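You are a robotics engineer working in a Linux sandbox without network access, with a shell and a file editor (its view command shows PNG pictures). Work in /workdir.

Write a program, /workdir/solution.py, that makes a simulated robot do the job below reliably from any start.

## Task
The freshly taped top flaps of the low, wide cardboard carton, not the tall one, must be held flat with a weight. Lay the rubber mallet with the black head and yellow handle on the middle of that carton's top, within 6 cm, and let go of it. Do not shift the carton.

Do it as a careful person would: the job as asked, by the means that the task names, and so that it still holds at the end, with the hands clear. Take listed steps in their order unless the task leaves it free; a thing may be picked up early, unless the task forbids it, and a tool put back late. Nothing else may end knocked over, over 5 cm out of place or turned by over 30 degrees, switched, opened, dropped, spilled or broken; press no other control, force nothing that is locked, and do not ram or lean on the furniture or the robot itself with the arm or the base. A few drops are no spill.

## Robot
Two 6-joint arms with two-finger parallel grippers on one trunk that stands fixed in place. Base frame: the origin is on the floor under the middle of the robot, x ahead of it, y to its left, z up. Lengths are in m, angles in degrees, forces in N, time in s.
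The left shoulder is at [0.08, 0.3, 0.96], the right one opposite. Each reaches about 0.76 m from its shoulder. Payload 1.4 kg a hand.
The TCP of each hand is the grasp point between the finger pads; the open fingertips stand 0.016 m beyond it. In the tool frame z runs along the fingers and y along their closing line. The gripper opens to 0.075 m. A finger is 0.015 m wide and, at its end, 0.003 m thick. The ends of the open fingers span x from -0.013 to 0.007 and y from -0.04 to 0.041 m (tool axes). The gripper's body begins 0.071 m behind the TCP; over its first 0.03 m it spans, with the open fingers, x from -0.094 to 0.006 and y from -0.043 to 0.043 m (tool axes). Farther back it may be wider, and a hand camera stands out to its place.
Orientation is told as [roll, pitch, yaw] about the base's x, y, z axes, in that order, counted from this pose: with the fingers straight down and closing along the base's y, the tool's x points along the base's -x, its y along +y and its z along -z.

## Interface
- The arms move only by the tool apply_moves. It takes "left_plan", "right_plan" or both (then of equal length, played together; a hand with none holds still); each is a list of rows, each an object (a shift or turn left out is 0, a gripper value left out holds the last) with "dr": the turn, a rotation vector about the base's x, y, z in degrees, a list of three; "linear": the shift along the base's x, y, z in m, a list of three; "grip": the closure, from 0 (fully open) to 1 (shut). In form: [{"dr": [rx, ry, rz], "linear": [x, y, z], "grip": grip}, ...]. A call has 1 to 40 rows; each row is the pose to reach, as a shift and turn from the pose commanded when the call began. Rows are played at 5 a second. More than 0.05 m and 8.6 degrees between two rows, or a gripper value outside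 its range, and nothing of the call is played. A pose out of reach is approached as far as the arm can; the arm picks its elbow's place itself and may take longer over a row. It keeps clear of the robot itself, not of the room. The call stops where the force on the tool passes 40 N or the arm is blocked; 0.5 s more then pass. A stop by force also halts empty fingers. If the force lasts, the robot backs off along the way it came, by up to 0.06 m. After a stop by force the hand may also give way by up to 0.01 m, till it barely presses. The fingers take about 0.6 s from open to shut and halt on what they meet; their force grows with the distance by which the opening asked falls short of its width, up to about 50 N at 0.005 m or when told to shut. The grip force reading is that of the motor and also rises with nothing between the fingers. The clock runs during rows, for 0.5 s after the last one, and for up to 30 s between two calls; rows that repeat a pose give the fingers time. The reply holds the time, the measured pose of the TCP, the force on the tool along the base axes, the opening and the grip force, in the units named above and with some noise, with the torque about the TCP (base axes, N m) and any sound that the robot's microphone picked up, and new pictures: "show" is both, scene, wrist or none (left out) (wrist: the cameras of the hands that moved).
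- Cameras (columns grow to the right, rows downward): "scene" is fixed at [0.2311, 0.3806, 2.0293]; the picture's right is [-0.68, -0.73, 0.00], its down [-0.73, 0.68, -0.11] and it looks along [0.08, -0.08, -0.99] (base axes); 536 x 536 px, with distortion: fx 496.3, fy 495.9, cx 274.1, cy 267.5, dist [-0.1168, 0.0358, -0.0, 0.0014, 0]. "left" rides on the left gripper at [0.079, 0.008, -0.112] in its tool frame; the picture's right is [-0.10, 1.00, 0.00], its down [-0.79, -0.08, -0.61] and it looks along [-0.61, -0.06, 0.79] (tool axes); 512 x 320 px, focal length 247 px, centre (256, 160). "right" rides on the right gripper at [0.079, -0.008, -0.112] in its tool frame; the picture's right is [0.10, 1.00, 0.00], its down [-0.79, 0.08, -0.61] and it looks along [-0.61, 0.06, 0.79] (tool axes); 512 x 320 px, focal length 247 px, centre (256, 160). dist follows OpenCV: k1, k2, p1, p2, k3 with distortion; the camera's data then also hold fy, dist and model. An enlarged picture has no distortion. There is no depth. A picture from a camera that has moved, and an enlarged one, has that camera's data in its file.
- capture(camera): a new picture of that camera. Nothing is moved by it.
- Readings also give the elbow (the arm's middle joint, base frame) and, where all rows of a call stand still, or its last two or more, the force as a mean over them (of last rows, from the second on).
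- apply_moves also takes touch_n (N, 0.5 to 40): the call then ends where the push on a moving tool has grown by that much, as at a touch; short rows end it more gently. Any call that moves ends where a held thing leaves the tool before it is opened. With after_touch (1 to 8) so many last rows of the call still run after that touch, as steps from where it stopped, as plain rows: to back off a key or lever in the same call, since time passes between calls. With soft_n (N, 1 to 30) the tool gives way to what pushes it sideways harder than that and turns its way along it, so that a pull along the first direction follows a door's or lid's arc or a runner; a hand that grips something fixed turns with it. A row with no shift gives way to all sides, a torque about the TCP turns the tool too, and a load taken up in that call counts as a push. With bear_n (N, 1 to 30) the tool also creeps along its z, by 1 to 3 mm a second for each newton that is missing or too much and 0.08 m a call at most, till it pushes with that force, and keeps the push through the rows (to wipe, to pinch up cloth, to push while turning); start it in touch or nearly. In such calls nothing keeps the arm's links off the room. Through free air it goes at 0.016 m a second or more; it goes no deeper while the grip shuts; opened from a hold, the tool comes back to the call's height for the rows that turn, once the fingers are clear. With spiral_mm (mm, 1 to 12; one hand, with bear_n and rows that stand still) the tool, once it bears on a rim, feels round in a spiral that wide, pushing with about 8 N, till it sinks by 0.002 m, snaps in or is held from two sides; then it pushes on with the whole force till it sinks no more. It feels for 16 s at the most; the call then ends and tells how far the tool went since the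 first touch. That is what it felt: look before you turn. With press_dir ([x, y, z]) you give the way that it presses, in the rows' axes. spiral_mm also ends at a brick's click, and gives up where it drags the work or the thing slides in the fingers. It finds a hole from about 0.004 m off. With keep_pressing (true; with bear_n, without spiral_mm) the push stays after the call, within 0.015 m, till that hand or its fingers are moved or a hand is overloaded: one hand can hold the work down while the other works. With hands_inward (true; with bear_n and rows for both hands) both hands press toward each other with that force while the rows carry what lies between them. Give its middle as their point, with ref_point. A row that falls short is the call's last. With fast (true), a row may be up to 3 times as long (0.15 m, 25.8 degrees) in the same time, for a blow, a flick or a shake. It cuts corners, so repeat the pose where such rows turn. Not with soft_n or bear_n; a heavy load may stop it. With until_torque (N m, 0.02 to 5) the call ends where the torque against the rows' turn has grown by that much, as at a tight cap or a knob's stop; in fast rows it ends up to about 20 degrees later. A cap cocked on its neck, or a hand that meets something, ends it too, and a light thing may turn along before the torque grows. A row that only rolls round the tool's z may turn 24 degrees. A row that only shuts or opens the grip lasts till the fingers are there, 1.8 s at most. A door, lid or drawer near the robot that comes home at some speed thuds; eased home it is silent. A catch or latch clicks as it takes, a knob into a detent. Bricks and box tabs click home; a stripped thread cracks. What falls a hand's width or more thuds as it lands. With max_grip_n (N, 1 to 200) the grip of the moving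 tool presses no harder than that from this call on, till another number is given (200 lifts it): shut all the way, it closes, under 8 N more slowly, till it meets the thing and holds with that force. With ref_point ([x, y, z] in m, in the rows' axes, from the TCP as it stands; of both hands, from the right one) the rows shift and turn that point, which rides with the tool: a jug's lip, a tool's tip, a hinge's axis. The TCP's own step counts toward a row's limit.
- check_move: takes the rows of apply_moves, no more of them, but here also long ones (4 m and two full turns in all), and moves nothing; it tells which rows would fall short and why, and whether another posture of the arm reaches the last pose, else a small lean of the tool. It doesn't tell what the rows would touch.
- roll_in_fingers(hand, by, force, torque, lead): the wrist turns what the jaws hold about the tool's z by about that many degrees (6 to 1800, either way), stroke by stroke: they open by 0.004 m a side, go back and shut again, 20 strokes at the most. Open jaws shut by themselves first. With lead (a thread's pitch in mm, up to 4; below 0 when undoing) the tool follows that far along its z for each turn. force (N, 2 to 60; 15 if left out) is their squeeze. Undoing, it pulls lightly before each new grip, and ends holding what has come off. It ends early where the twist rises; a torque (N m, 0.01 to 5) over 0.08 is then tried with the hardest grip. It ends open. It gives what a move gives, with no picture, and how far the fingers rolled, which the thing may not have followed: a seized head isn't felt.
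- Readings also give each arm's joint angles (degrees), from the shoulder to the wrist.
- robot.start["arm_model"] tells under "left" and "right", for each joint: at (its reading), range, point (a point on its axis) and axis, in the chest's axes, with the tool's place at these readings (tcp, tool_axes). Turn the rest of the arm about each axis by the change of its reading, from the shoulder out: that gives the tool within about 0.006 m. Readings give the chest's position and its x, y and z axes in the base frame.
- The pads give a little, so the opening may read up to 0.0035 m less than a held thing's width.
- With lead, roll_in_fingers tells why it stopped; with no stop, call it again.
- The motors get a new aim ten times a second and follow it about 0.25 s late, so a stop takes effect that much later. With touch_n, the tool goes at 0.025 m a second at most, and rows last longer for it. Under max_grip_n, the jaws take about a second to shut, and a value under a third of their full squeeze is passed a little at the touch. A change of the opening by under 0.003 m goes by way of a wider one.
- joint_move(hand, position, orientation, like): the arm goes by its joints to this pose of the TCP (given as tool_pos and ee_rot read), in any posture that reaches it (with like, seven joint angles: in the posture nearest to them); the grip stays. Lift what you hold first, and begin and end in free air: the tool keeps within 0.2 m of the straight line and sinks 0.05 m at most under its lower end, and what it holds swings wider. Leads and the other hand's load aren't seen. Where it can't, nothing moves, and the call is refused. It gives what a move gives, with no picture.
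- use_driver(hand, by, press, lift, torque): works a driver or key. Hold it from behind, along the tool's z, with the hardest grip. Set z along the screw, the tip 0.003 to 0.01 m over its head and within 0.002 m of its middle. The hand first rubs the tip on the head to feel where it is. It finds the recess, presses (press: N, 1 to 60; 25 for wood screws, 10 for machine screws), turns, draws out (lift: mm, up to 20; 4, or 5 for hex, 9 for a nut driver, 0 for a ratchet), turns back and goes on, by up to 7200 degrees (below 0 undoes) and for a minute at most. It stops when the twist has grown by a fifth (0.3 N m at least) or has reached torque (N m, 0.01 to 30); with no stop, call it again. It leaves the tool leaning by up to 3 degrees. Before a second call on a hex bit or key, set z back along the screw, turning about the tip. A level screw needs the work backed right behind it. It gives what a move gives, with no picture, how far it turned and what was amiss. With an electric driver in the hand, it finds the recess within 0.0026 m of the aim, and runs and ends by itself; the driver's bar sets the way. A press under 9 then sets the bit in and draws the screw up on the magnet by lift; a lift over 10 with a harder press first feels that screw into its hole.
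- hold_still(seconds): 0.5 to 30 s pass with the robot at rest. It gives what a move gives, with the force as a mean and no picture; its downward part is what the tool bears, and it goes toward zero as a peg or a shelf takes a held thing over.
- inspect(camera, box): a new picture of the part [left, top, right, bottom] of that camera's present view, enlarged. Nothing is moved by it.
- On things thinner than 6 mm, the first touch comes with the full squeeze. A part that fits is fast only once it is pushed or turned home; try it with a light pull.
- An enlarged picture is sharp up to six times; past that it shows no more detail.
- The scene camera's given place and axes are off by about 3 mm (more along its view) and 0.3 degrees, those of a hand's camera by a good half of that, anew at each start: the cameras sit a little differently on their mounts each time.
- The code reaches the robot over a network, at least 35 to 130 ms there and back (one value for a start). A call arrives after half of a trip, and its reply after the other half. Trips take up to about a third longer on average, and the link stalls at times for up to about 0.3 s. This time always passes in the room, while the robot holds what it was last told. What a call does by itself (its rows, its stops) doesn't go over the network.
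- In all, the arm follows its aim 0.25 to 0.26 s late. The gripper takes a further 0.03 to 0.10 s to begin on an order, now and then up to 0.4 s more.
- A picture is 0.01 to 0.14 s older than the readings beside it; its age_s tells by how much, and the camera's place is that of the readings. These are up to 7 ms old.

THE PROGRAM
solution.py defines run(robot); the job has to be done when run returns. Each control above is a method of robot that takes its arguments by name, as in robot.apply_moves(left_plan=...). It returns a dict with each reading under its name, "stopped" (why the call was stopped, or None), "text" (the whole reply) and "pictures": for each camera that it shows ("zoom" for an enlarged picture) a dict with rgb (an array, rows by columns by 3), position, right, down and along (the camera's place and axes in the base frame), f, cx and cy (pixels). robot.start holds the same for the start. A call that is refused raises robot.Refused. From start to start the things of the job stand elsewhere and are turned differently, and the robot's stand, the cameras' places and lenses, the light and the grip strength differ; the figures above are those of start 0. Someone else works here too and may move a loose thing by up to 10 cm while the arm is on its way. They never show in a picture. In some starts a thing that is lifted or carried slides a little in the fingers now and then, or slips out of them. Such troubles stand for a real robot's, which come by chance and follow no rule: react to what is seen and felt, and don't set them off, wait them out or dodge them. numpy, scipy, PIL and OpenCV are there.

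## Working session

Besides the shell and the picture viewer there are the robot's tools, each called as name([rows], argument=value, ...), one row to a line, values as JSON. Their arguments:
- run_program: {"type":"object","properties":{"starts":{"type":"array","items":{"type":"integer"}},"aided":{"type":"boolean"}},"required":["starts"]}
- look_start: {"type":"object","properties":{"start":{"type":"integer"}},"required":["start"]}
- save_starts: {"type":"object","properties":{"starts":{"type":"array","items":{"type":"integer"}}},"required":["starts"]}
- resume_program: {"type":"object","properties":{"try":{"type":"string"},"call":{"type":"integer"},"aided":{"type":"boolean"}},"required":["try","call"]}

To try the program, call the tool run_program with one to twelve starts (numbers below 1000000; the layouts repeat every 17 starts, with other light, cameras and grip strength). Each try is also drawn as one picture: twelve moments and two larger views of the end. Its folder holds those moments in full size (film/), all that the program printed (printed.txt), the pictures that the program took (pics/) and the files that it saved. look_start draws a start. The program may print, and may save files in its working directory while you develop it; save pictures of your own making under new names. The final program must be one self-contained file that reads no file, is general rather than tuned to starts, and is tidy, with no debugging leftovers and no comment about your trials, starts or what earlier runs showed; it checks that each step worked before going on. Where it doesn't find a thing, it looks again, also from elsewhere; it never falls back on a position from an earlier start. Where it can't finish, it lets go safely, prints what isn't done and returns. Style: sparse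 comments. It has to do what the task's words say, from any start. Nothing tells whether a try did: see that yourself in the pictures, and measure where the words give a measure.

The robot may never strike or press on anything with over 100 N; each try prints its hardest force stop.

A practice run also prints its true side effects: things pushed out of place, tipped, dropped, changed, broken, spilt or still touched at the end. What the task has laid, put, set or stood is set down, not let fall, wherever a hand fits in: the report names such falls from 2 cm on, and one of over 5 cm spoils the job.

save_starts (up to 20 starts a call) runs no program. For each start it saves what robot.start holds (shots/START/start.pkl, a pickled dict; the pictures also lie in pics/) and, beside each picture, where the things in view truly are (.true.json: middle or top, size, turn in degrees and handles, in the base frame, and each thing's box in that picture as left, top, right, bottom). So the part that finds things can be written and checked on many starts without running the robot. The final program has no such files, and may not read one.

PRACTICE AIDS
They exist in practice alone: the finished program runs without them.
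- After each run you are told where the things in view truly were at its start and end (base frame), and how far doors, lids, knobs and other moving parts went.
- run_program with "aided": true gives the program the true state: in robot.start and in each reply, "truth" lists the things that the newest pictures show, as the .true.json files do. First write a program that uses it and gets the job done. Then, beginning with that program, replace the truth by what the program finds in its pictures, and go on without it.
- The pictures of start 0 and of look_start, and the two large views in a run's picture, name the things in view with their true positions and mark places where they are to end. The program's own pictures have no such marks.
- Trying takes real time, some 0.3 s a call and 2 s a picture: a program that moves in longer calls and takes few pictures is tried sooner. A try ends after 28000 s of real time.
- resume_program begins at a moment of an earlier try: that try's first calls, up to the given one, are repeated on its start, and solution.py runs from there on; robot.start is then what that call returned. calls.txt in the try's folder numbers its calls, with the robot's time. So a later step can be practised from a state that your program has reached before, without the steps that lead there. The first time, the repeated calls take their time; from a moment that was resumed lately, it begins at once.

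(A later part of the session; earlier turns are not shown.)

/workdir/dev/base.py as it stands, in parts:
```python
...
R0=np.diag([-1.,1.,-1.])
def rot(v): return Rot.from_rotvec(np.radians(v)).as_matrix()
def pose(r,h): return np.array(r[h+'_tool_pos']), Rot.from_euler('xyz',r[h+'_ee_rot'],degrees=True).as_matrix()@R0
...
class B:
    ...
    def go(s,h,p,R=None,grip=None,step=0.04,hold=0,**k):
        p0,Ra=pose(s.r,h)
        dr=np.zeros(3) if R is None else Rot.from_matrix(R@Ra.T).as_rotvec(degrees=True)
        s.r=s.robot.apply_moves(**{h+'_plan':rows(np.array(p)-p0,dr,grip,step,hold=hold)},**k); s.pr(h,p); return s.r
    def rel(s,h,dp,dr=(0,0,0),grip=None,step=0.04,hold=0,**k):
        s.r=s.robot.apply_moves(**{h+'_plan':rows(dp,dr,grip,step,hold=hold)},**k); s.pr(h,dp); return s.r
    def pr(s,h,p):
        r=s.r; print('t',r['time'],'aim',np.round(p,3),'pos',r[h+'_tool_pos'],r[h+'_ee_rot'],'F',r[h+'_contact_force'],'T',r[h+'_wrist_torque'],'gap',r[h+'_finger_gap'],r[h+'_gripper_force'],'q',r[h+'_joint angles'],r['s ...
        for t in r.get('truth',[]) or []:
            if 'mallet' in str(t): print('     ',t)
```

run_program(starts=[12], aided=true)

```text
start 12: the program ran to its end; ended at 77 s after 70 calls; force stops 6, the hardest at 40 N; side effects: none; picture: runs/003_start12/film.png
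truly, at the start (base frame, m): rubber mallet middle [0.476, -0.144, 0.819], turned -45.0 degrees; carton middle [0.618, 0.107, 0.859], turned -38.0 degrees; tape measure middle [0.688, -0.264, 0.823], turned -135.0 degrees
truly, at the end (base frame, m): rubber mallet middle [0.471, -0.136, 0.819], turned -46.0 degrees; carton middle [0.626, 0.1, 0.859], turned -36.0 degrees; tape measure middle [0.688, -0.264, 0.823], turned -135.0 degrees
 2.3] T [0.03, 0.18, -0.06] gap 0.0336 51.8 q [47.7, 35.5, 0.0, 103.7, 0.4, 91.4, 2.1] None
      {'name': 'rubber mallet', 'centre': [0.478, -0.142, 0.819], 'size': [0.319, 0.101, 0.058], 'yaw': -46.0, 'tilt': 0, 'foot_top_z': [0.79, 0.848], 'handles': [[0.409, -0.069, 0.805]]}
t 69.5 aim [0.   0.   0.04] pos [0.3947, -0.0634, 0.834] [0.3, -38.0, -45.7] F [1.7, -1.5, -4.3] T [0.07, 0.0, -0.05] gap 0.0336 51.9 q [47.7, 33.3, 0.0, 101.6, 7.2, 91.6, 1.6] None
      {'name': 'rubber mallet', 'centre': [0.474, -0.136, 0.828], 'size': [0.319, 0.101, 0.058], 'yaw': -46.0, 'tilt': 4, 'foot_top_z': [0.788, 0.867], 'handles': [[0.404, -0.063, 0.82]]}
t 72.1 aim [ 0.398 -0.066  0.811] pos [0.3947, -0.0633, 0.8341] [0.3, -38.0, -45.8] F [2.8, -2.4, -3.9] T [0.08, -0.01, -0.05] gap 0.0336 51.8 q [47.7, 33.2, 0.0, 101.6, 7.2, 91.6, 1.6] None
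      {'name': 'rubber mallet', 'centre': [0.474, -0.136, 0.828], 'size': [0.319, 0.101, 0.058], 'yaw': -46.0, 'tilt': 4, 'foot_top_z': [0.788, 0.867], 'handles': [[0.404, -0.063, 0.82]]}
t 72.9 aim [0 0 0] pos [0.3946, -0.0633, 0.8342] [0.3, -38.0, -45.8] F [2.0, -2.5, -4.2] T [0.11, -0.05, -0.12] gap 0.0336 52.2 q [47.8, 33.2, 0.0, 101.6, 7.2, 91.6, 1.6] None
      {'name': 'rubber mallet', 'centre': [0.474, -0.136, 0.828], 'size': [0.319, 0.101, 0.058], 'yaw': -46.0, 'tilt': 4, 'foot_top_z': [0.788, 0.867], 'handles': [[0.404, -0.063, 0.82]]}
t 74.5 aim [ 0.    0.   -0.04] pos [0.3921, -0.0636, 0.8166] [-0.4, -38.4, -45.8] F [-2.5, 3.6, 7.0] T [0.03, 0.09, -0.11] gap 0.0332 52.0 q [47.7, 34.9, 0.0, 103.8, 3.0, 90.8, 1.5] None
      {'name': 'rubber mallet', 'centre': [0.471, -0.136, 0.819], 'size': [0.319, 0.101, 0.058], 'yaw': -46.0, 'tilt': 0, 'foot_top_z': [0.79, 0.848], 'handles': [[0.401, -0.064, 0.805]]}
t 76.0 aim [0 0 0] pos [0.3987, -0.0687, 0.8208] [-0.1, -40.6, -45.5] F [-0.7, 1.0, 2.9] T [0.09, 0.11, -0.03] gap 0.0748 0.2 q [47.7, 34.9, 0.0, 103.9, 0.6, 91.3, 1.7] None
      {'name': 'rubber mallet', 'centre': [0.471, -0.136, 0.819], 'size': [0.319, 0.101, 0.058], 'yaw': -46.0, 'tilt': 0, 'foot_top_z': [0.79, 0.848], 'handles': [[0.401, -0.064, 0.805]]}
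t 77.3 aim [0.  0.  0.1] pos [0.3976, -0.0667, 0.9052] [0.0, -39.5, -45.3] F [-2.3, 3.5, -2.8] T [-0.03, -0.03, -0.04] gap 0.0748 0.1 q [47.7, 26.9, 0.0, 94.5, 19.1, 91.6, 1.9] None
      {'name': 'rubber mallet', 'centre': [0.471, -0.136, 0.819], 'size': [0.319, 0.101, 0.058], 'yaw': -46.0, 'tilt': 0, 'foot_top_z': [0.79, 0.848], 'handles': [[0.401, -0.064, 0.805]]}
```

```bash
cd /workdir/runs/003_start12; cat printed.txt | sed "s/{'name': 'rubber mallet', //; s/'size': \[0.319, 0.101, 0.058\], //" | cut -c1-260 | python3 -c "
import sys
last=None
for l in sys.stdin:
    if l.startswith('   '):
        if l==last: continue
        last=l
    print(l.rstrip())"
```

```text
====  0.08 0
t 1.0 aim [0.398 0.301 0.95 ] pos [0.3963, 0.3016, 0.9438] [-0.3, 0.5, 0.1] F [-3.7, 0.6, -2.3] T [0.01, -0.08, 0.02] gap 0.0751 0.1 q [-0.4, 24.8, 0.0, 82.5, 73.2, 89.7, -0.3] None
      'centre': [0.476, -0.144, 0.819], 'yaw': -45.0, 'tilt': 0, 'foot_top_z': [0.79, 0.848], 'handles': [[0.405, -0.073, 0.805]]}
t 2.9 aim [ 0.533 -0.201  0.931] pos [0.4517, 0.114, 0.9449] [0.0, -2.1, -16.8] F [3.1, -1.8, 4.9] T [0.25, -0.06, 0.11] gap 0.0751 0.0 q [24.7, 50.2, 0.0, 40.4, 87.3, 90.3, 7.9] None
t 3.9 aim [ 0.533 -0.201  0.861] pos [0.4525, 0.1089, 0.9449] [0.2, -2.6, -17.1] F [-0.3, 0.4, 1.3] T [0.02, -0.22, 0.04] gap 0.0751 0.0 q [25.3, 50.6, 0.0, 39.5, 87.3, 90.6, 8.2] None
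t 4.6 aim [ 0.533 -0.201  0.811] pos [0.4531, 0.1042, 0.9444] [0.4, -3.1, -17.3] F [-9.6, 5.0, -3.5] T [-0.17, -0.44, 0.05] gap 0.0751 0.0 q [25.9, 51.1, 0.0, 38.6, 87.3, 90.9, 8.7] None
t 5.4 aim [ 0.533 -0.201  0.811] pos [0.4538, 0.0982, 0.9443] [0.5, -3.6, -18.1] F [-10.8, 5.4, 0.1] T [-0.16, -0.61, 0.14] gap 0.0751 0.1 q [26.7, 51.6, 0.0, 37.7, 87.2, 91.1, 8.6] None
t 7.2 aim [0 0 0] pos [0.457, 0.0965, 0.9441] [0.4, -4.2, -18.8] F [-10.7, 7.2, 1.2] T [-0.32, -0.67, 0.1] gap 0.0001 32.1 q [26.7, 52.3, 0.0, 36.4, 87.2, 91.0, 7.9] None
t 7.9 aim [0.   0.   0.04] pos [0.4584, 0.094, 0.9447] [-0.2, -4.5, -18.9] F [-8.4, 5.3, -2.8] T [-0.32, -0.66, -0.01] gap 0.0001 31.7 q [26.8, 52.7, 0.0, 35.4, 87.3, 90.4, 7.8] None
t 10.5 aim [ 0.533 -0.201  0.811] pos [0.4589, 0.0929, 0.9447] [-0.3, -4.9, -18.8] F [6.1, -1.2, 7.2] T [-0.01, 0.09, -0.02] gap 0.0001 31.1 q [26.8, 52.5, 0.0, 35.8, 86.8, 90.4, 8.0] None
t 11.4 aim [0 0 0] pos [0.4589, 0.0929, 0.9447] [-0.3, -4.9, -18.8] F [5.5, -0.1, 6.3] T [0.0, 0.11, -0.02] gap 0.0001 31.5 q [26.8, 52.5, 0.0, 35.8, 86.8, 90.4, 8.0] None
t 13.0 aim [ 0.    0.   -0.04] pos [0.4588, 0.093, 0.9424] [-0.7, -8.1, -18.7] F [2.5, -0.4, 17.7] T [0.05, 0.1, -0.01] gap 0.0001 31.8 q [26.8, 46.0, 0.0, 47.8, 78.0, 90.4, 8.0] None
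t 14.6 aim [0 0 0] pos [0.4505, 0.0639, 0.9466] [-5.8, -9.3, -19.4] F [-5.7, -2.2, 16.6] T [0.54, 0.0, 0.0] gap 0.0744 0.0 q [28.7, 45.6, 0.0, 47.8, 76.5, 85.8, 9.2] None
t 15.5 aim [0.  0.  0.1] pos [0.4526, 0.076, 0.9482] [-3.4, -5.4, -19.0] F [0.1, -0.9, 2.0] T [-0.04, -0.05, 0.03] gap 0.0749 0.3 q [27.9, 51.7, 0.0, 36.5, 85.9, 87.5, 8.9] None
====  0.03 0
t 16.4 aim [0.453 0.076 0.95 ] pos [0.4515, 0.0899, 0.9463] [-1.3, -3.9, -18.7] F [-0.2, -0.6, 1.2] T [-0.11, -0.12, 0.02] gap 0.0749 0.0 q [27.1, 51.7, 0.0, 37.0, 87.3, 89.3, 8.4] None
t 17.1 aim [ 0.497 -0.165  0.931] pos [0.451, 0.0895, 0.9459] [-1.1, -3.8, -19.0] F [-14.5, 6.8, -2.0] T [-0.16, -0.41, 0.03] gap 0.0749 0.1 q [27.3, 51.8, 0.0, 36.9, 87.4, 89.4, 8.3] None
t 17.9 aim [ 0.497 -0.165  0.861] pos [0.4558, 0.0829, 0.946] [-0.4, -5.3, -19.7] F [7.8, -3.9, 7.9] T [0.18, -0.01, -0.01] gap 0.0748 0.0 q [28.1, 52.5, 0.0, 35.5, 86.6, 90.4, 8.4] None
t 18.8 aim [ 0.497 -0.165  0.811] pos [0.4562, 0.0794, 0.9445] [0.4, -5.5, -20.3] F [-12.3, 8.3, 1.0] T [-0.29, -0.9, 0.16] gap 0.0749 0.1 q [28.8, 53.4, 0.0, 34.2, 87.0, 91.2, 8.4] None
t 19.8 aim [ 0.497 -0.165  0.811] pos [0.464, 0.0695, 0.9471] [0.8, -8.0, -20.4] F [-5.0, 1.2, -1.1] T [-0.04, -0.12, 0.02] gap 0.0749 0.0 q [29.6, 54.9, 0.0, 30.5, 86.8, 92.1, 9.1] stopped in row 2 (left hand): the force on the tool passed its limit at 40 N (
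t 21.5 aim [0 0 0] pos [0.4636, 0.0706, 0.9466] [0.9, -7.9, -20.5] F [4.8, -2.9, 3.2] T [0.03, 0.04, 0.03] gap 0.0 39.3 q [29.5, 54.8, 0.0, 30.9, 86.7, 92.1, 9.0] None
t 22.3 aim [0.   0.   0.04] pos [0.4664, 0.069, 0.9524] [0.7, -9.1, -20.5] F [-7.9, 3.8, -3.3] T [-0.06, -0.19, -0.01] gap 0.0 38.6 q [29.6, 54.6, 0.0, 29.7, 86.8, 92.1, 9.0] None
t 24.9 aim [ 0.497 -0.165  0.811] pos [0.4666, 0.0689, 0.9525] [0.7, -9.2, -20.5] F [-5.6, 4.1, -2.0] T [-0.04, -0.21, -0.04] gap 0.0 39.6 q [29.5, 54.6, 0.0, 29.7, 86.8, 92.1, 8.9] None
t 25.7 aim [0 0 0] pos [0.4666, 0.0689, 0.9525] [0.7, -9.2, -20.5] F [-5.3, 3.2, -2.2] T [-0.04, -0.19, -0.01] gap 0.0 39.4 q [29.5, 54.6, 0.0, 29.6, 86.8, 92.1, 8.9] None
t 27.4 aim [ 0.    0.   -0.04] pos [0.4638, 0.0704, 0.9444] [0.3, -11.3, -20.4] F [1.3, -1.5, 12.4] T [0.05, 0.07, 0.09] gap 0.0 39.6 q [29.5, 47.2, 0.0, 45.3, 76.4, 92.1, 9.0] None
t 29.0 aim [0 0 0] pos [0.4553, 0.0428, 0.9483] [-4.6, -12.8, -21.1] F [-0.7, -6.4, 14.2] T [0.46, 0.03, 0.08] gap 0.0744 0.0 q [31.3, 46.1, 0.0, 46.5, 74.0, 87.7, 10.0] None
t 29.9 aim [0.  0.  0.1] pos [0.459, 0.0672, 0.9522] [-0.3, -7.9, -20.7] F [-7.6, 3.9, -3.0] T [-0.12, -0.1, 0.03] gap 0.0752 0.1 q [29.8, 53.8, 0.0, 31.4, 86.9, 91.0, 9.0] None
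====  -0.03 0
t 30.9 aim [0.459 0.067 0.95 ] pos [0.4585, 0.0681, 0.9505] [-0.1, -7.6, -20.8] F [3.7, -2.4, 0.9] T [-0.03, 0.03, 0.02] gap 0.0752 0.0 q [29.7, 53.8, 0.0, 31.8, 86.9, 91.0, 8.8] None
t 31.7 aim [ 0.455 -0.123  0.931] pos [0.4613, 0.0624, 0.9532] [-0.1, -8.9, -21.5] F [-7.6, 5.4, -3.7] T [-0.15, -0.13, 0.0] gap 0.0752 0.1 q [30.3, 54.4, 0.0, 30.0, 86.8, 91.3, 8.7] None
t 32.6 aim [ 0.455 -0.123  0.861] pos [0.4642, 0.0519, 0.9481] [0.3, -10.1, -22.4] F [4.2, -2.3, 1.1] T [0.04, -0.01, -0.04] gap 0.0752 0.0 q [31.4, 55.6, 0.0, 28.9, 85.6, 91.9, 8.9] stopped in row 2 (left hand): the force on the tool passed its limit at 40 N
t 33.6 aim [ 0.455 -0.123  0.811] pos [0.471, 0.0349, 0.9479] [0.4, -12.7, -23.6] F [-8.8, 7.2, -1.4] T [-0.62, -1.24, 0.2] gap 0.0752 0.0 q [32.8, 59.0, 0.0, 22.4, 86.1, 92.5, 9.0] None
t 34.4 aim [ 0.455 -0.123  0.811] pos [0.47, 0.033, 0.947] [1.4, -12.8, -25.6] F [-3.8, 4.7, 3.4] T [0.14, -0.08, -0.02] gap 0.0752 0.0 q [33.5, 58.9, 0.0, 22.7, 85.9, 93.1, 7.6] None
t 35.1 aim [0 0 0] pos [0.4786, 0.0332, 0.953] [2.0, -15.0, -25.2] F [-1.5, 1.2, -0.5] T [0.0, -0.14, -0.04] gap 0.056 0.1 q [33.2, 59.5, 0.0, 20.2, 85.7, 94.0, 7.7] stopped in row 1 (left hand): the force on the tool passed its limit at 40 N (the readings are
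t 36.3 aim [0.   0.   0.04] pos [0.4818, 0.0295, 0.9558] [1.6, -16.2, -25.3] F [2.2, -1.6, -0.5] T [-0.12, -0.22, 0.02] gap 0.056 0.1 q [33.2, 60.3, 0.0, 18.0, 85.8, 93.8, 7.6] None
t 38.9 aim [ 0.455 -0.123  0.811] pos [0.4815, 0.0294, 0.9555] [1.6, -16.1, -25.3] F [0.0, -0.1, -0.9] T [-0.14, -0.28, 0.06] gap 0.056 0.0 q [33.3, 60.4, 0.0, 18.0, 85.8, 93.8, 7.7] None
t 39.7 aim [0 0 0] pos [0.4815, 0.0294, 0.9554] [1.6, -16.1, -25.3] F [0.1, 0.2, -0.8] T [-0.13, -0.25, 0.03] gap 0.056 0.0 q [33.3, 60.4, 0.0, 18.0, 85.8, 93.8, 7.7] None
t 41.3 aim [ 0.    0.   -0.04] pos [0.4764, 0.0329, 0.9468] [1.6, -17.6, -25.3] F [3.9, -4.3, 12.1] T [0.25, -0.03, 0.08] gap 0.0559 0.1 q [33.4, 48.9, 0.0, 42.1, 71.8, 94.0, 7.7] None
t 42.6 aim [0 0 0] pos [0.4745, 0.028, 0.9468] [1.3, -18.0, -25.3] F [2.2, -2.3, 10.6] T [0.34, -0.01, 0.05] gap 0.0748 0.1 q [33.9, 48.7, 0.0, 42.4, 71.2, 93.9, 8.1] None
t 43.6 aim [0.  0.  0.1] pos [0.4734, 0.0317, 0.9569] [1.6, -14.7, -25.4] F [-4.7, 2.6, -2.4] T [-0.07, -0.17, 0.03] gap 0.0748 0.0 q [33.5, 58.4, 0.0, 21.4, 85.8, 93.7, 7.9] None
====  -0.11 0
t 44.4 aim [0.473 0.032 0.95 ] pos [0.4698, 0.0338, 0.9485] [1.8, -13.6, -25.4] F [8.3, -7.0, 4.4] T [0.1, 0.03, 0.0] gap 0.0748 0.0 q [33.5, 55.7, 0.0, 28.6, 82.4, 93.7, 7.9] None
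t 45.2 aim [ 0.398 -0.066  0.931] pos [0.4651, 0.0155, 0.9498] [1.2, -14.2, -28.1] F [3.9, -1.9, 0.9] T [-0.07, -0.16, 0.03] gap 0.0748 0.0 q [35.5, 59.9, 0.0, 20.1, 86.0, 93.1, 7.2] None
t 46.1 aim [ 0.398 -0.066  0.861] pos [0.4579, 0.0097, 0.9458] [5.0, -13.5, -32.5] F [4.7, 1.7, 6.1] T [0.14, -0.09, -0.03] gap 0.0749 0.3 q [37.8, 59.8, 0.0, 21.4, 85.8, 96.2, 5.2] None
t 47.8 aim [ 0.398 -0.066  0.811] pos [0.462, 0.0064, 0.9439] [11.4, -14.1, -37.3] F [5.5, -3.7, 1.2] T [0.17, 0.01, 0.01] gap 0.0749 0.4 q [39.9, 60.8, 0.0, 20.7, 85.0, 102.1, 2.6] stopped in row 6 (left hand): the force on the tool passed its limit at 40 N (
t 49.0 aim [ 0.398 -0.066  0.811] pos [0.4627, 0.0051, 0.9431] [13.4, -13.8, -39.1] F [2.5, -1.9, 2.3] T [0.23, -0.02, 0.01] gap 0.0749 0.2 q [40.6, 62.9, 0.0, 16.9, 86.7, 103.8, 1.5] stopped in row 4 (left hand): the force on the tool passed its limit at 40 N
t 50.8 aim [0 0 0] pos [0.4609, 0.0033, 0.9447] [11.9, -14.1, -38.8] F [0.3, 0.5, 1.1] T [0.04, -0.01, -0.03] gap 0.0001 39.8 q [40.5, 61.9, 0.0, 18.2, 86.1, 102.3, 1.6] None
t 51.8 aim [0.   0.   0.04] pos [0.4618, 0.0022, 0.9498] [11.8, -14.9, -38.8] F [1.3, 0.7, -0.8] T [0.0, -0.06, 0.01] gap 0.0001 40.2 q [40.4, 63.3, 0.0, 14.3, 87.9, 102.2, 1.6] None
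t 54.3 aim [ 0.398 -0.066  0.811] pos [0.4616, 0.0022, 0.9494] [11.8, -14.8, -38.8] F [-0.3, 0.4, -0.1] T [0.0, -0.12, 0.02] gap 0.0001 40.0 q [40.5, 63.3, 0.0, 14.4, 87.9, 102.2, 1.6] None
t 55.1 aim [0 0 0] pos [0.4617, 0.003, 0.9488] [11.8, -14.7, -38.7] F [0.6, 0.7, -0.1] T [-0.01, -0.07, 0.05] gap 0.0001 40.1 q [40.4, 63.6, 0.0, 13.9, 88.2, 102.2, 1.6] None
t 56.7 aim [ 0.    0.   -0.04] pos [0.4572, 0.0048, 0.9002] [11.9, -12.7, -38.7] F [7.3, -5.2, 1.7] T [0.07, 0.02, -0.03] gap 0.0001 39.4 q [40.5, 54.7, 0.0, 42.6, 70.4, 102.2, 1.8] None
t 58.3 aim [0 0 0] pos [0.4431, -0.0139, 0.9018] [8.3, -13.5, -39.5] F [2.9, -7.8, 2.0] T [0.14, -0.14, 0.08] gap 0.0743 0.1 q [42.1, 53.7, 0.0, 43.8, 69.4, 98.9, 2.5] None
t 59.2 aim [0.  0.  0.1] pos [0.4545, -0.0025, 0.9538] [10.4, -14.9, -38.7] F [-1.9, 0.6, -0.5] T [-0.1, -0.05, 0.03] gap 0.0747 0.0 q [40.9, 61.3, 0.0, 17.0, 87.2, 100.9, 2.2] None
====  -0.11 40
t 60.2 aim [ 0.454 -0.002  0.95 ] pos [0.4541, -0.0015, 0.9452] [10.9, -14.1, -39.0] F [5.3, -6.4, 3.5] T [0.07, 0.02, -0.03] gap 0.0747 0.1 q [41.0, 59.1, 0.0, 23.6, 83.6, 101.4, 2.1] None
t 61.7 aim [ 0.398 -0.066  0.931] pos [0.4013, -0.0612, 0.931] [0.8, -39.5, -44.8] F [6.6, -5.9, 1.4] T [0.07, 0.06, -0.04] gap 0.0747 0.1 q [47.2, 25.1, 0.0, 91.2, 24.3, 92.3, 1.9] None
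t 62.7 aim [ 0.398 -0.066  0.861] pos [0.3993, -0.0665, 0.8735] [-0.1, -41.4, -44.9] F [1.1, -1.6, 2.7] T [0.13, 0.07, 0.06] gap 0.0747 0.0 q [47.6, 28.6, 0.0, 100.8, 9.3, 91.8, 2.1] None
t 64.4 aim [ 0.398 -0.066  0.811] pos [0.3983, -0.0687, 0.8176] [-0.3, -40.2, -45.0] F [-0.3, 0.2, 1.7] T [0.01, -0.06, 0.01] gap 0.0747 0.1 q [47.8, 35.5, 0.0, 103.5, 0.8, 91.6, 2.2] stopped in row 5 (left hand): the force on the tool passed its limit at 40 N
t 65.4 aim [ 0.398 -0.066  0.811] pos [0.3988, -0.068, 0.8166] [-0.2, -40.3, -44.8] F [-3.4, 3.3, 3.1] T [0.12, -0.12, 0.04] gap 0.0746 0.1 q [47.7, 35.5, 0.0, 103.7, 0.5, 91.6, 2.2] None
t 67.1 aim [0 0 0] pos [0.3985, -0.069, 0.8171] [-0.4, -40.4, -45.0] F [0.5, 0.8, 2.3] T [0.03, 0.18, -0.06] gap 0.0336 51.8 q [47.7, 35.5, 0.0, 103.7, 0.4, 91.4, 2.1] None
      'centre': [0.478, -0.142, 0.819], 'yaw': -46.0, 'tilt': 0, 'foot_top_z': [0.79, 0.848], 'handles': [[0.409, -0.069, 0.805]]}
t 69.5 aim [0.   0.   0.04] pos [0.3947, -0.0634, 0.834] [0.3, -38.0, -45.7] F [1.7, -1.5, -4.3] T [0.07, 0.0, -0.05] gap 0.0336 51.9 q [47.7, 33.3, 0.0, 101.6, 7.2, 91.6, 1.6] None
      'centre': [0.474, -0.136, 0.828], 'yaw': -46.0, 'tilt': 4, 'foot_top_z': [0.788, 0.867], 'handles': [[0.404, -0.063, 0.82]]}
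t 72.1 aim [ 0.398 -0.066  0.811] pos [0.3947, -0.0633, 0.8341] [0.3, -38.0, -45.8] F [2.8, -2.4, -3.9] T [0.08, -0.01, -0.05] gap 0.0336 51.8 q [47.7, 33.2, 0.0, 101.6, 7.2, 91.6, 1.6] None
t 72.9 aim [0 0 0] pos [0.3946, -0.0633, 0.8342] [0.3, -38.0, -45.8] F [2.0, -2.5, -4.2] T [0.11, -0.05, -0.12] gap 0.0336 52.2 q [47.8, 33.2, 0.0, 101.6, 7.2, 91.6, 1.6] None
t 74.5 aim [ 0.    0.   -0.04] pos [0.3921, -0.0636, 0.8166] [-0.4, -38.4, -45.8] F [-2.5, 3.6, 7.0] T [0.03, 0.09, -0.11] gap 0.0332 52.0 q [47.7, 34.9, 0.0, 103.8, 3.0, 90.8, 1.5] None
      'centre': [0.471, -0.136, 0.819], 'yaw': -46.0, 'tilt': 0, 'foot_top_z': [0.79, 0.848], 'handles': [[0.401, -0.064, 0.805]]}
t 76.0 aim [0 0 0] pos [0.3987, -0.0687, 0.8208] [-0.1, -40.6, -45.5] F [-0.7, 1.0, 2.9] T [0.09, 0.11, -0.03] gap 0.0748 0.2 q [47.7, 34.9, 0.0, 103.9, 0.6, 91.3, 1.7] None
t 77.3 aim [0.  0.  0.1] pos [0.3976, -0.0667, 0.9052] [0.0, -39.5, -45.3] F [-2.3, 3.5, -2.8] T [-0.03, -0.03, -0.04] gap 0.0748 0.1 q [47.7, 26.9, 0.0, 94.5, 19.1, 91.6, 1.9] None
```

View /workdir/runs/003_start12/film.png

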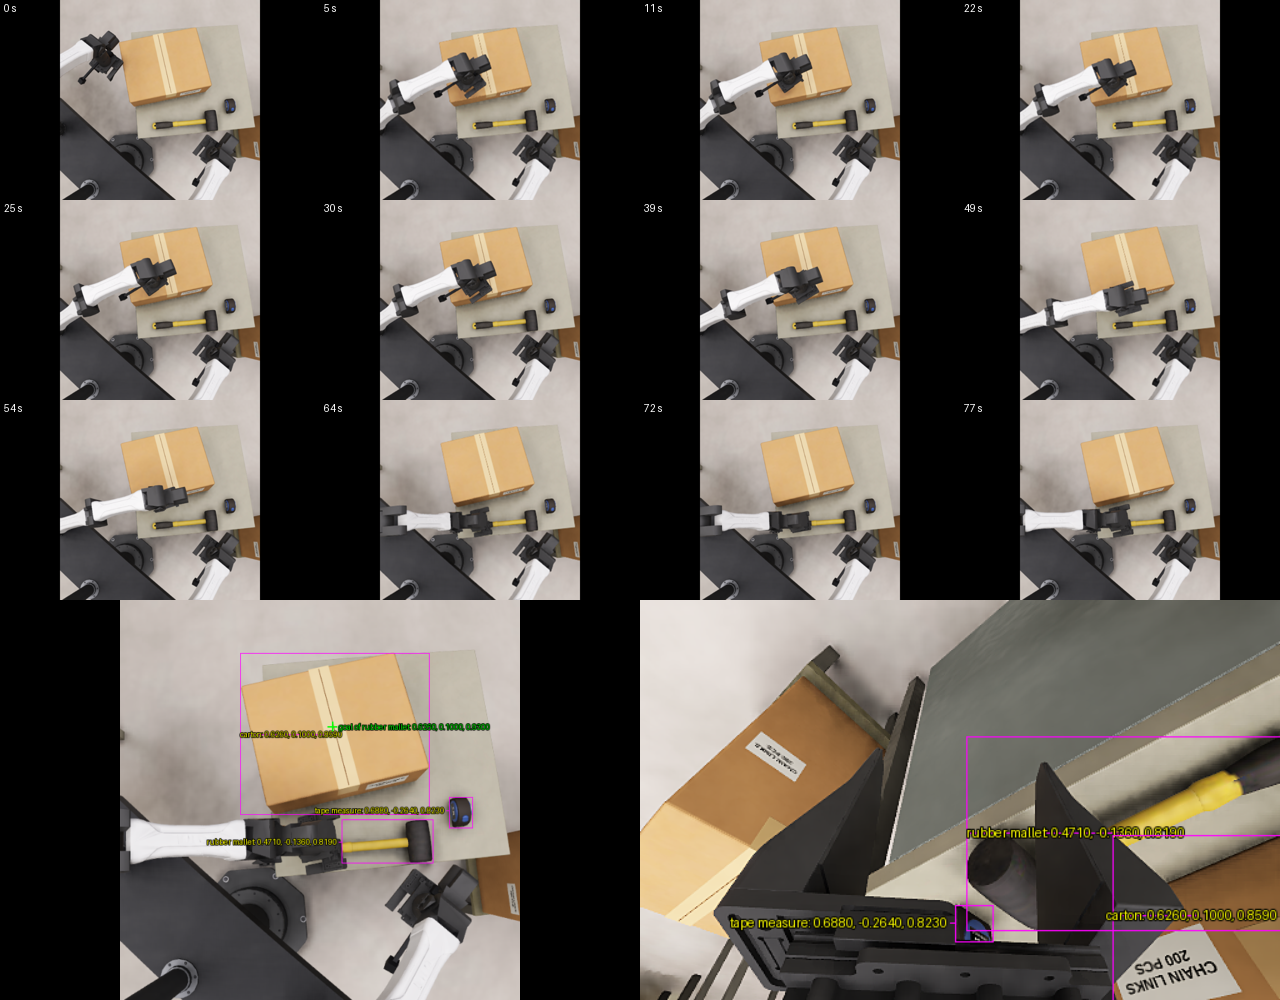

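```bash
cd /workdir; grep -o "stopped in.*" runs/003_start12/printed.txt; cat > dev/kin.py <<'E'
import numpy as np
class Arm:
    def __init__(s,start,h):
        m=start['arm_model'][h]; P=np.array(m['point'])+np.array(start['chest position']); A=np.array(m['axis'])
        s.base=P[0][:2]; s.z0=P[1][2]; s.off=np.linalg.norm(P[1][:2]-P[0][:2])
        s.l1=np.linalg.norm(P[3]-P[1]); s.l2=np.linalg.norm(P[4]-P[3])
        u=np.cross(A[4],A[5]); s.l3=abs((P[5]-P[4])@u)
        T=np.array(m['tool_axes']); tcp=np.array(m['tcp'])+np.array(start['chest position'])
        sw=P[5]-A[5]*((P[5]-P[4])@A[5])
        s.t=T@(tcp-sw)
    def ik(s,p,R):
        """p (...,3), R (...,3,3) -> azimuth, shoulder elev, elbow bend, wrist pitch, swing, roll, stretch"""
        c=p-R@s.t
        d=c[...,:2]-s.base; az=np.arctan2(d[...,1],d[...,0]); rad=np.hypot(d[...,0],d[...,1])
        e=np.stack([np.cos(az),np.sin(az),0*az],-1); n=np.stack([-np.sin(az),np.cos(az),0*az],-1)
        z=R[...,2]; swing=np.arcsin(np.clip((z*n).sum(-1),-1,1)); el=np.arctan2(z[...,2],(z*e).sum(-1))
        wr=rad-s.off-s.l3*np.cos(el); wz=c[...,2]-s.z0-s.l3*np.sin(el)
        L=np.hypot(wr,wz)
        bend=np.arccos(np.clip((L**2-s.l1**2-s.l2**2)/(2*s.l1*s.l2),-1,1))
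        up=np.arctan2(wz,wr)+np.arctan2(s.l2*np.sin(bend),s.l1+s.l2*np.cos(bend))
        pitch=(up-bend)-el
        x0=e*np.sin(el)[...,None]; x0[...,2]=-np.cos(el)
        y0=np.cross(z,x0); x=R[...,0]
        roll=np.arctan2((x*y0).sum(-1),(x*x0).sum(-1))
        return np.degrees(np.stack([az,up,bend,pitch,swing,roll],-1)),L
E
cat > dev/t1.py <<'E'
import sys; sys.path.insert(0,'dev')
from base import *; from kin import *
np.set_printoptions(precision=3,suppress=True,linewidth=200)
for s in (0,2,8):
  d=pickle.load(open(f'shots/{s}/start.pkl','rb'))
  for h in('left','right'):
    a=Arm(d,h); print(vars(a)); print(a.ik(*pose(d,h)),d[h+'_joint angles'])
d=pickle.load(open(f'shots/3/start.pkl','rb'));a=Arm(d,'left')
for r,_ in pickle.load(open('runs/002_start3/exp1.pkl','rb')):
    print(a.ik(*pose(r,'left')),r['left_joint angles'])
E
python3 dev/t1.py
```

```text
stopped in row 2 (left hand): the force on the tool passed its limit at 40 N (the readings are from after the stop); the commanded pose is now the measured one
stopped in row 2 (left hand): the force on the tool passed its limit at 40 N (the readings are from after the stop); the commanded pose is now the measured one
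stopped in row 1 (left hand): the force on the tool passed its limit at 40 N (the readings are from after the stop); the commanded pose is now the measured one
stopped in row 6 (left hand): the force on the tool passed its limit at 40 N (the readings are from after the stop); the commanded pose is now the measured one
stopped in row 4 (left hand): the force on the tool passed its limit at 40 N (the readings are from after the stop); the commanded pose is now the measured one
stopped in row 5 (left hand): the force on the tool passed its limit at 40 N (the readings are from after the stop); the commanded pose is now the measured one
{'base': array([0.06, 0.3 ]), 'z0': np.float64(0.9601), 'off': np.float64(0.020000249998437525), 'l1': np.float64(0.26398895810241757), 'l2': np.float64(0.2522918349848049), 'l3': np.float64(0.07392928310900009), 't': array([0.044, 0.   , 0.166])}
(array([-0.287, 37.625, 39.144, 88.482, -0.3  ,  0.313]), np.float64(0.48646614186511283)) [0.3, 52.3, 0.0, 53.0, 74.7, 89.7, -0.4]
{'base': array([ 0.06, -0.3 ]), 'z0': np.float64(0.9601), 'off': np.float64(0.020000249998437525), 'l1': np.float64(0.26399321960989836), 'l2': np.float64(0.25224246272188194), 'l3': np.float64(0.07399684703600007), 't': array([0.044, 0.   , 0.166])}
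(array([-0.288, 63.136, 79.466, 73.568, -0.399, -0.288]), np.float64(0.39707146212459027)) [-0.3, 26.8, 0.0, 93.2, 59.8, 90.4, -0.3]
{'base': array([0.06, 0.3 ]), 'z0': np.float64(0.9601), 'off': np.float64(0.02004120754844877), 'l1': np.float64(0.26397094537088744), 'l2': np.float64(0.2522547323639341), 'l3': np.float64(0.07401347237700003), 't': array([ 0.044, -0.   ,  0.166])}
(array([62.015, 67.222, 83.347, 71.515,  0.461, 62.011]), np.float64(0.38566993230767166)) [-62.0, 22.8, 0.0, 97.0, 57.8, 90.5, -62.0]
{'base': array([ 0.06, -0.3 ]), 'z0': np.float64(0.9601), 'off': np.float64(0.020000249998437532), 'l1': np.float64(0.2640369292352871), 'l2': np.float64(0.25228018154425047), 'l3': np.float64(0.07395930627200008), 't': array([0.044, 0.   , 0.166])}
(array([ 0.054, 63.24 , 79.557, 73.481, -0.399, -0.346]), np.float64(0.39687424176579195)) [0.1, 26.8, 0.0, 93.2, 59.8, 90.4, -0.3]
{'base': array([0.06, 0.3 ]), 'z0': np.float64(0.9599), 'off': np.float64(0.020000249998437525), 'l1': np.float64(0.26403505449087633), 'l2': np.float64(0.2522116967945778), 'l3': np.float64(0.07405770649600009), 't': array([0.044, 0.   , 0.166])}
(array([  0.28 ,  82.12 , 104.52 ,  67.201,  -0.401,   0.18 ]), np.float64(0.31612135092330773)) [-0.3, 7.9, 0.0, 118.3, 53.4, 89.6, -0.2]
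{'base': array([ 0.06, -0.3 ]), 'z0': np.float64(0.9599), 'off': np.float64(0.020000249998437525), 'l1': np.float64(0.26403721328630936), 'l2': np.float64(0.2521909990463578), 'l3': np.float64(0.07406392721699982), 't': array([0.044, 0.   , 0.166])}
(array([-0.2  , 63.192, 79.603, 73.787, -0.201, -0.2  ]), np.float64(0.3966722380566787)) [-0.2, 26.8, 0.0, 93.4, 60.0, 90.2, -0.2]
(array([ 0.127, 63.176, 79.506, 73.772, -0.4  ,  0.227]), np.float64(0.39690379451075586)) [-0.2, 26.8, 0.0, 93.3, 60.0, 89.6, -0.3]
(array([-21.584,  57.452,  54.861,   2.149,  21.684,  -0.12 ]), np.float64(0.45816625967562397)) [21.6, 32.5, 0.0, 68.7, -11.6, 111.7, 0.1]
(array([-30.35 ,  47.131,  47.877,  -0.978,  30.55 ,  90.218]), np.float64(0.4717911824488985)) [30.3, 42.8, 0.0, 61.7, -14.7, 120.5, -90.2]
(array([-21.646,  55.993,  65.691,  -9.698,  21.246, -88.8  ]), np.float64(0.4336981039452444)) [21.6, 34.0, 0.0, 79.5, -23.5, 111.2, 88.8]
```

```bash
cd /workdir; cat dev/base.py dev/kin.py > solution.py; cat >> solution.py <<'E'
def run(robot):
    b=B(robot); h='left'; arm=Arm(robot.start,h)
    def mal():
        r=robot.capture(camera='scene')
        t=[t for t in r['truth'] if 'mallet' in t['name']][0]; return np.array(t['centre']),t['yaw']
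    b.rel(h,[-0.08,0,0.06])
    for s0,th in [(0.08,10),(0.03,10),(-0.03,10),(-0.11,10),(-0.11,45)]:
        c,yaw=mal(); d=np.array([np.cos(np.radians(yaw)),np.sin(np.radians(yaw)),0])
        R=rot([0,0,yaw])@rot([0,-th,0])@R0
        p=c+s0*d; p[2]=0.79+0.021
        print('==== ',s0,th,arm.ik(p+[0,0,0.1],R))
        b.go(h,p+[0,0,0.10],R); b.go(h,p+[0,0,0.04],R,show='wrist'); b.go(h,p-[0,0,0.02],R,step=0.005,touch_n=6,show='wrist')
        print(b.r['text'])
        b.rel(h,[0,0,0.003])
        b.rel(h,[0,0,0],grip=1.0,hold=3,show='wrist')
        b.rel(h,[0,0,0.06],step=0.008,hold=4,show='both')
        b.r=robot.hold_still(seconds=3); b.pr(h,p); mal(); b.rel(h,[0,0,0],show='wrist')
        b.rel(h,[0,0,-0.06],step=0.005,show='wrist')
        b.rel(h,[0,0,0],grip=0.0,hold=2)
        b.rel(h,[0,0,0.1])
E
cat > dev/show.sh <<'E'
cat $1/printed.txt | sed "s/{'name': 'rubber mallet', //; s/'size': \[0.319, 0.101, 0.058\], //" | grep -v "^right\|^chest\|^left_\|^time" | cut -c1-300 | python3 -c "
import sys
last=None
for l in sys.stdin:
    if l.startswith('     '):
        if l==last: continue
        last=l
    print(l.rstrip())"
E
```

```text
(no output)
```

run_program(starts=[0], aided=true)

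```text
start 0: the program ran to its end; ended at 103 s after 66 calls; force stops 0; side effects: none; picture: runs/004_start0/film.png
truly, at the start (base frame, m): rubber mallet middle [0.433, 0.191, 0.819], turned -7.0 degrees; carton middle [0.404, 0.55, 0.859], turned -73.0 degrees; tape measure middle [0.655, 0.25, 0.823], turned -90.0 degrees
truly, at the end (base frame, m): rubber mallet middle [0.396, 0.22, 0.819], turned -20.0 degrees; carton middle [0.404, 0.55, 0.859], turned -73.0 degrees; tape measure middle [0.655, 0.25, 0.823], turned -90.0 degrees
2, 0.4, -1.2] T [-0.02, -0.06, 0.01] gap 0.0002 38.4 q [4.9, -30.6, 0.0, 166.6, -0.1, 79.3, -10.9] None
      {'name': 'rubber mallet', 'centre': [0.396, 0.22, 0.819], 'size': [0.319, 0.101, 0.058], 'yaw': -20.0, 'tilt': 0, 'foot_top_z': [0.79, 0.848], 'handles': [[0.302, 0.254, 0.805]]}
t 92.7 aim [0.   0.   0.06] pos [0.2915, 0.2577, 0.9086] [0.1, -45.0, -20.1] F [-0.6, -1.0, -2.2] T [0.01, -0.03, 0.0] gap 0.0002 38.7 q [4.8, -39.3, 0.0, 155.4, 19.9, 79.3, -11.0] None
      {'name': 'rubber mallet', 'centre': [0.396, 0.22, 0.819], 'size': [0.319, 0.101, 0.058], 'yaw': -20.0, 'tilt': 0, 'foot_top_z': [0.79, 0.848], 'handles': [[0.302, 0.254, 0.805]]}
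t 96.3 aim [0.293 0.258 0.811] pos [0.2917, 0.2577, 0.9089] [0.1, -45.1, -20.1] F [0.3, -0.2, -2.3] T [-0.01, -0.06, 0.01] gap 0.0002 38.7 q [4.8, -39.3, 0.0, 155.4, 19.9, 79.3, -11.0] None
      {'name': 'rubber mallet', 'centre': [0.396, 0.22, 0.819], 'size': [0.319, 0.101, 0.058], 'yaw': -20.0, 'tilt': 0, 'foot_top_z': [0.79, 0.848], 'handles': [[0.302, 0.254, 0.805]]}
t 97.1 aim [0 0 0] pos [0.2917, 0.2577, 0.9089] [0.1, -45.1, -20.1] F [1.1, -1.1, -2.8] T [-0.02, -0.04, 0.05] gap 0.0002 38.6 q [4.8, -39.3, 0.0, 155.3, 19.9, 79.3, -11.0] None
      {'name': 'rubber mallet', 'centre': [0.396, 0.22, 0.819], 'size': [0.319, 0.101, 0.058], 'yaw': -20.0, 'tilt': 0, 'foot_top_z': [0.79, 0.848], 'handles': [[0.302, 0.254, 0.805]]}
t 100.1 aim [ 0.    0.   -0.06] pos [0.2928, 0.2577, 0.8538] [0.2, -45.4, -20.2] F [-0.8, 0.4, 2.9] T [0.01, 0.07, 0.02] gap 0.0002 38.5 q [4.8, -31.1, 0.0, 166.2, 0.4, 79.3, -10.9] None
      {'name': 'rubber mallet', 'centre': [0.396, 0.22, 0.819], 'size': [0.319, 0.101, 0.058], 'yaw': -20.0, 'tilt': 0, 'foot_top_z': [0.79, 0.848], 'handles': [[0.302, 0.254, 0.805]]}
t 101.8 aim [0 0 0] pos [0.292, 0.2574, 0.8524] [0.1, -45.2, -20.3] F [-1.5, -1.1, 1.0] T [0.02, 0.09, -0.02] gap 0.0748 0.0 q [4.8, -30.8, 0.0, 166.4, 0.3, 79.2, -11.0] None
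      {'name': 'rubber mallet', 'centre': [0.396, 0.22, 0.819], 'size': [0.319, 0.101, 0.058], 'yaw': -20.0, 'tilt': 0, 'foot_top_z': [0.79, 0.848], 'handles': [[0.302, 0.254, 0.805]]}
t 103.1 aim [0.  0.  0.1] pos [0.2893, 0.2572, 0.9501] [0.0, -45.0, -20.4] F [-0.4, 1.2, -4.7] T [-0.02, -0.09, -0.08] gap 0.0748 0.1 q [4.9, -41.4, 0.0, 146.5, 31.0, 79.2, -11.1] None
      {'name': 'rubber mallet', 'centre': [0.396, 0.22, 0.819], 'size': [0.319, 0.101, 0.058], 'yaw': -20.0, 'tilt': 0, 'foot_top_z': [0.79, 0.848], 'handles': [[0.302, 0.254, 0.805]]}
```

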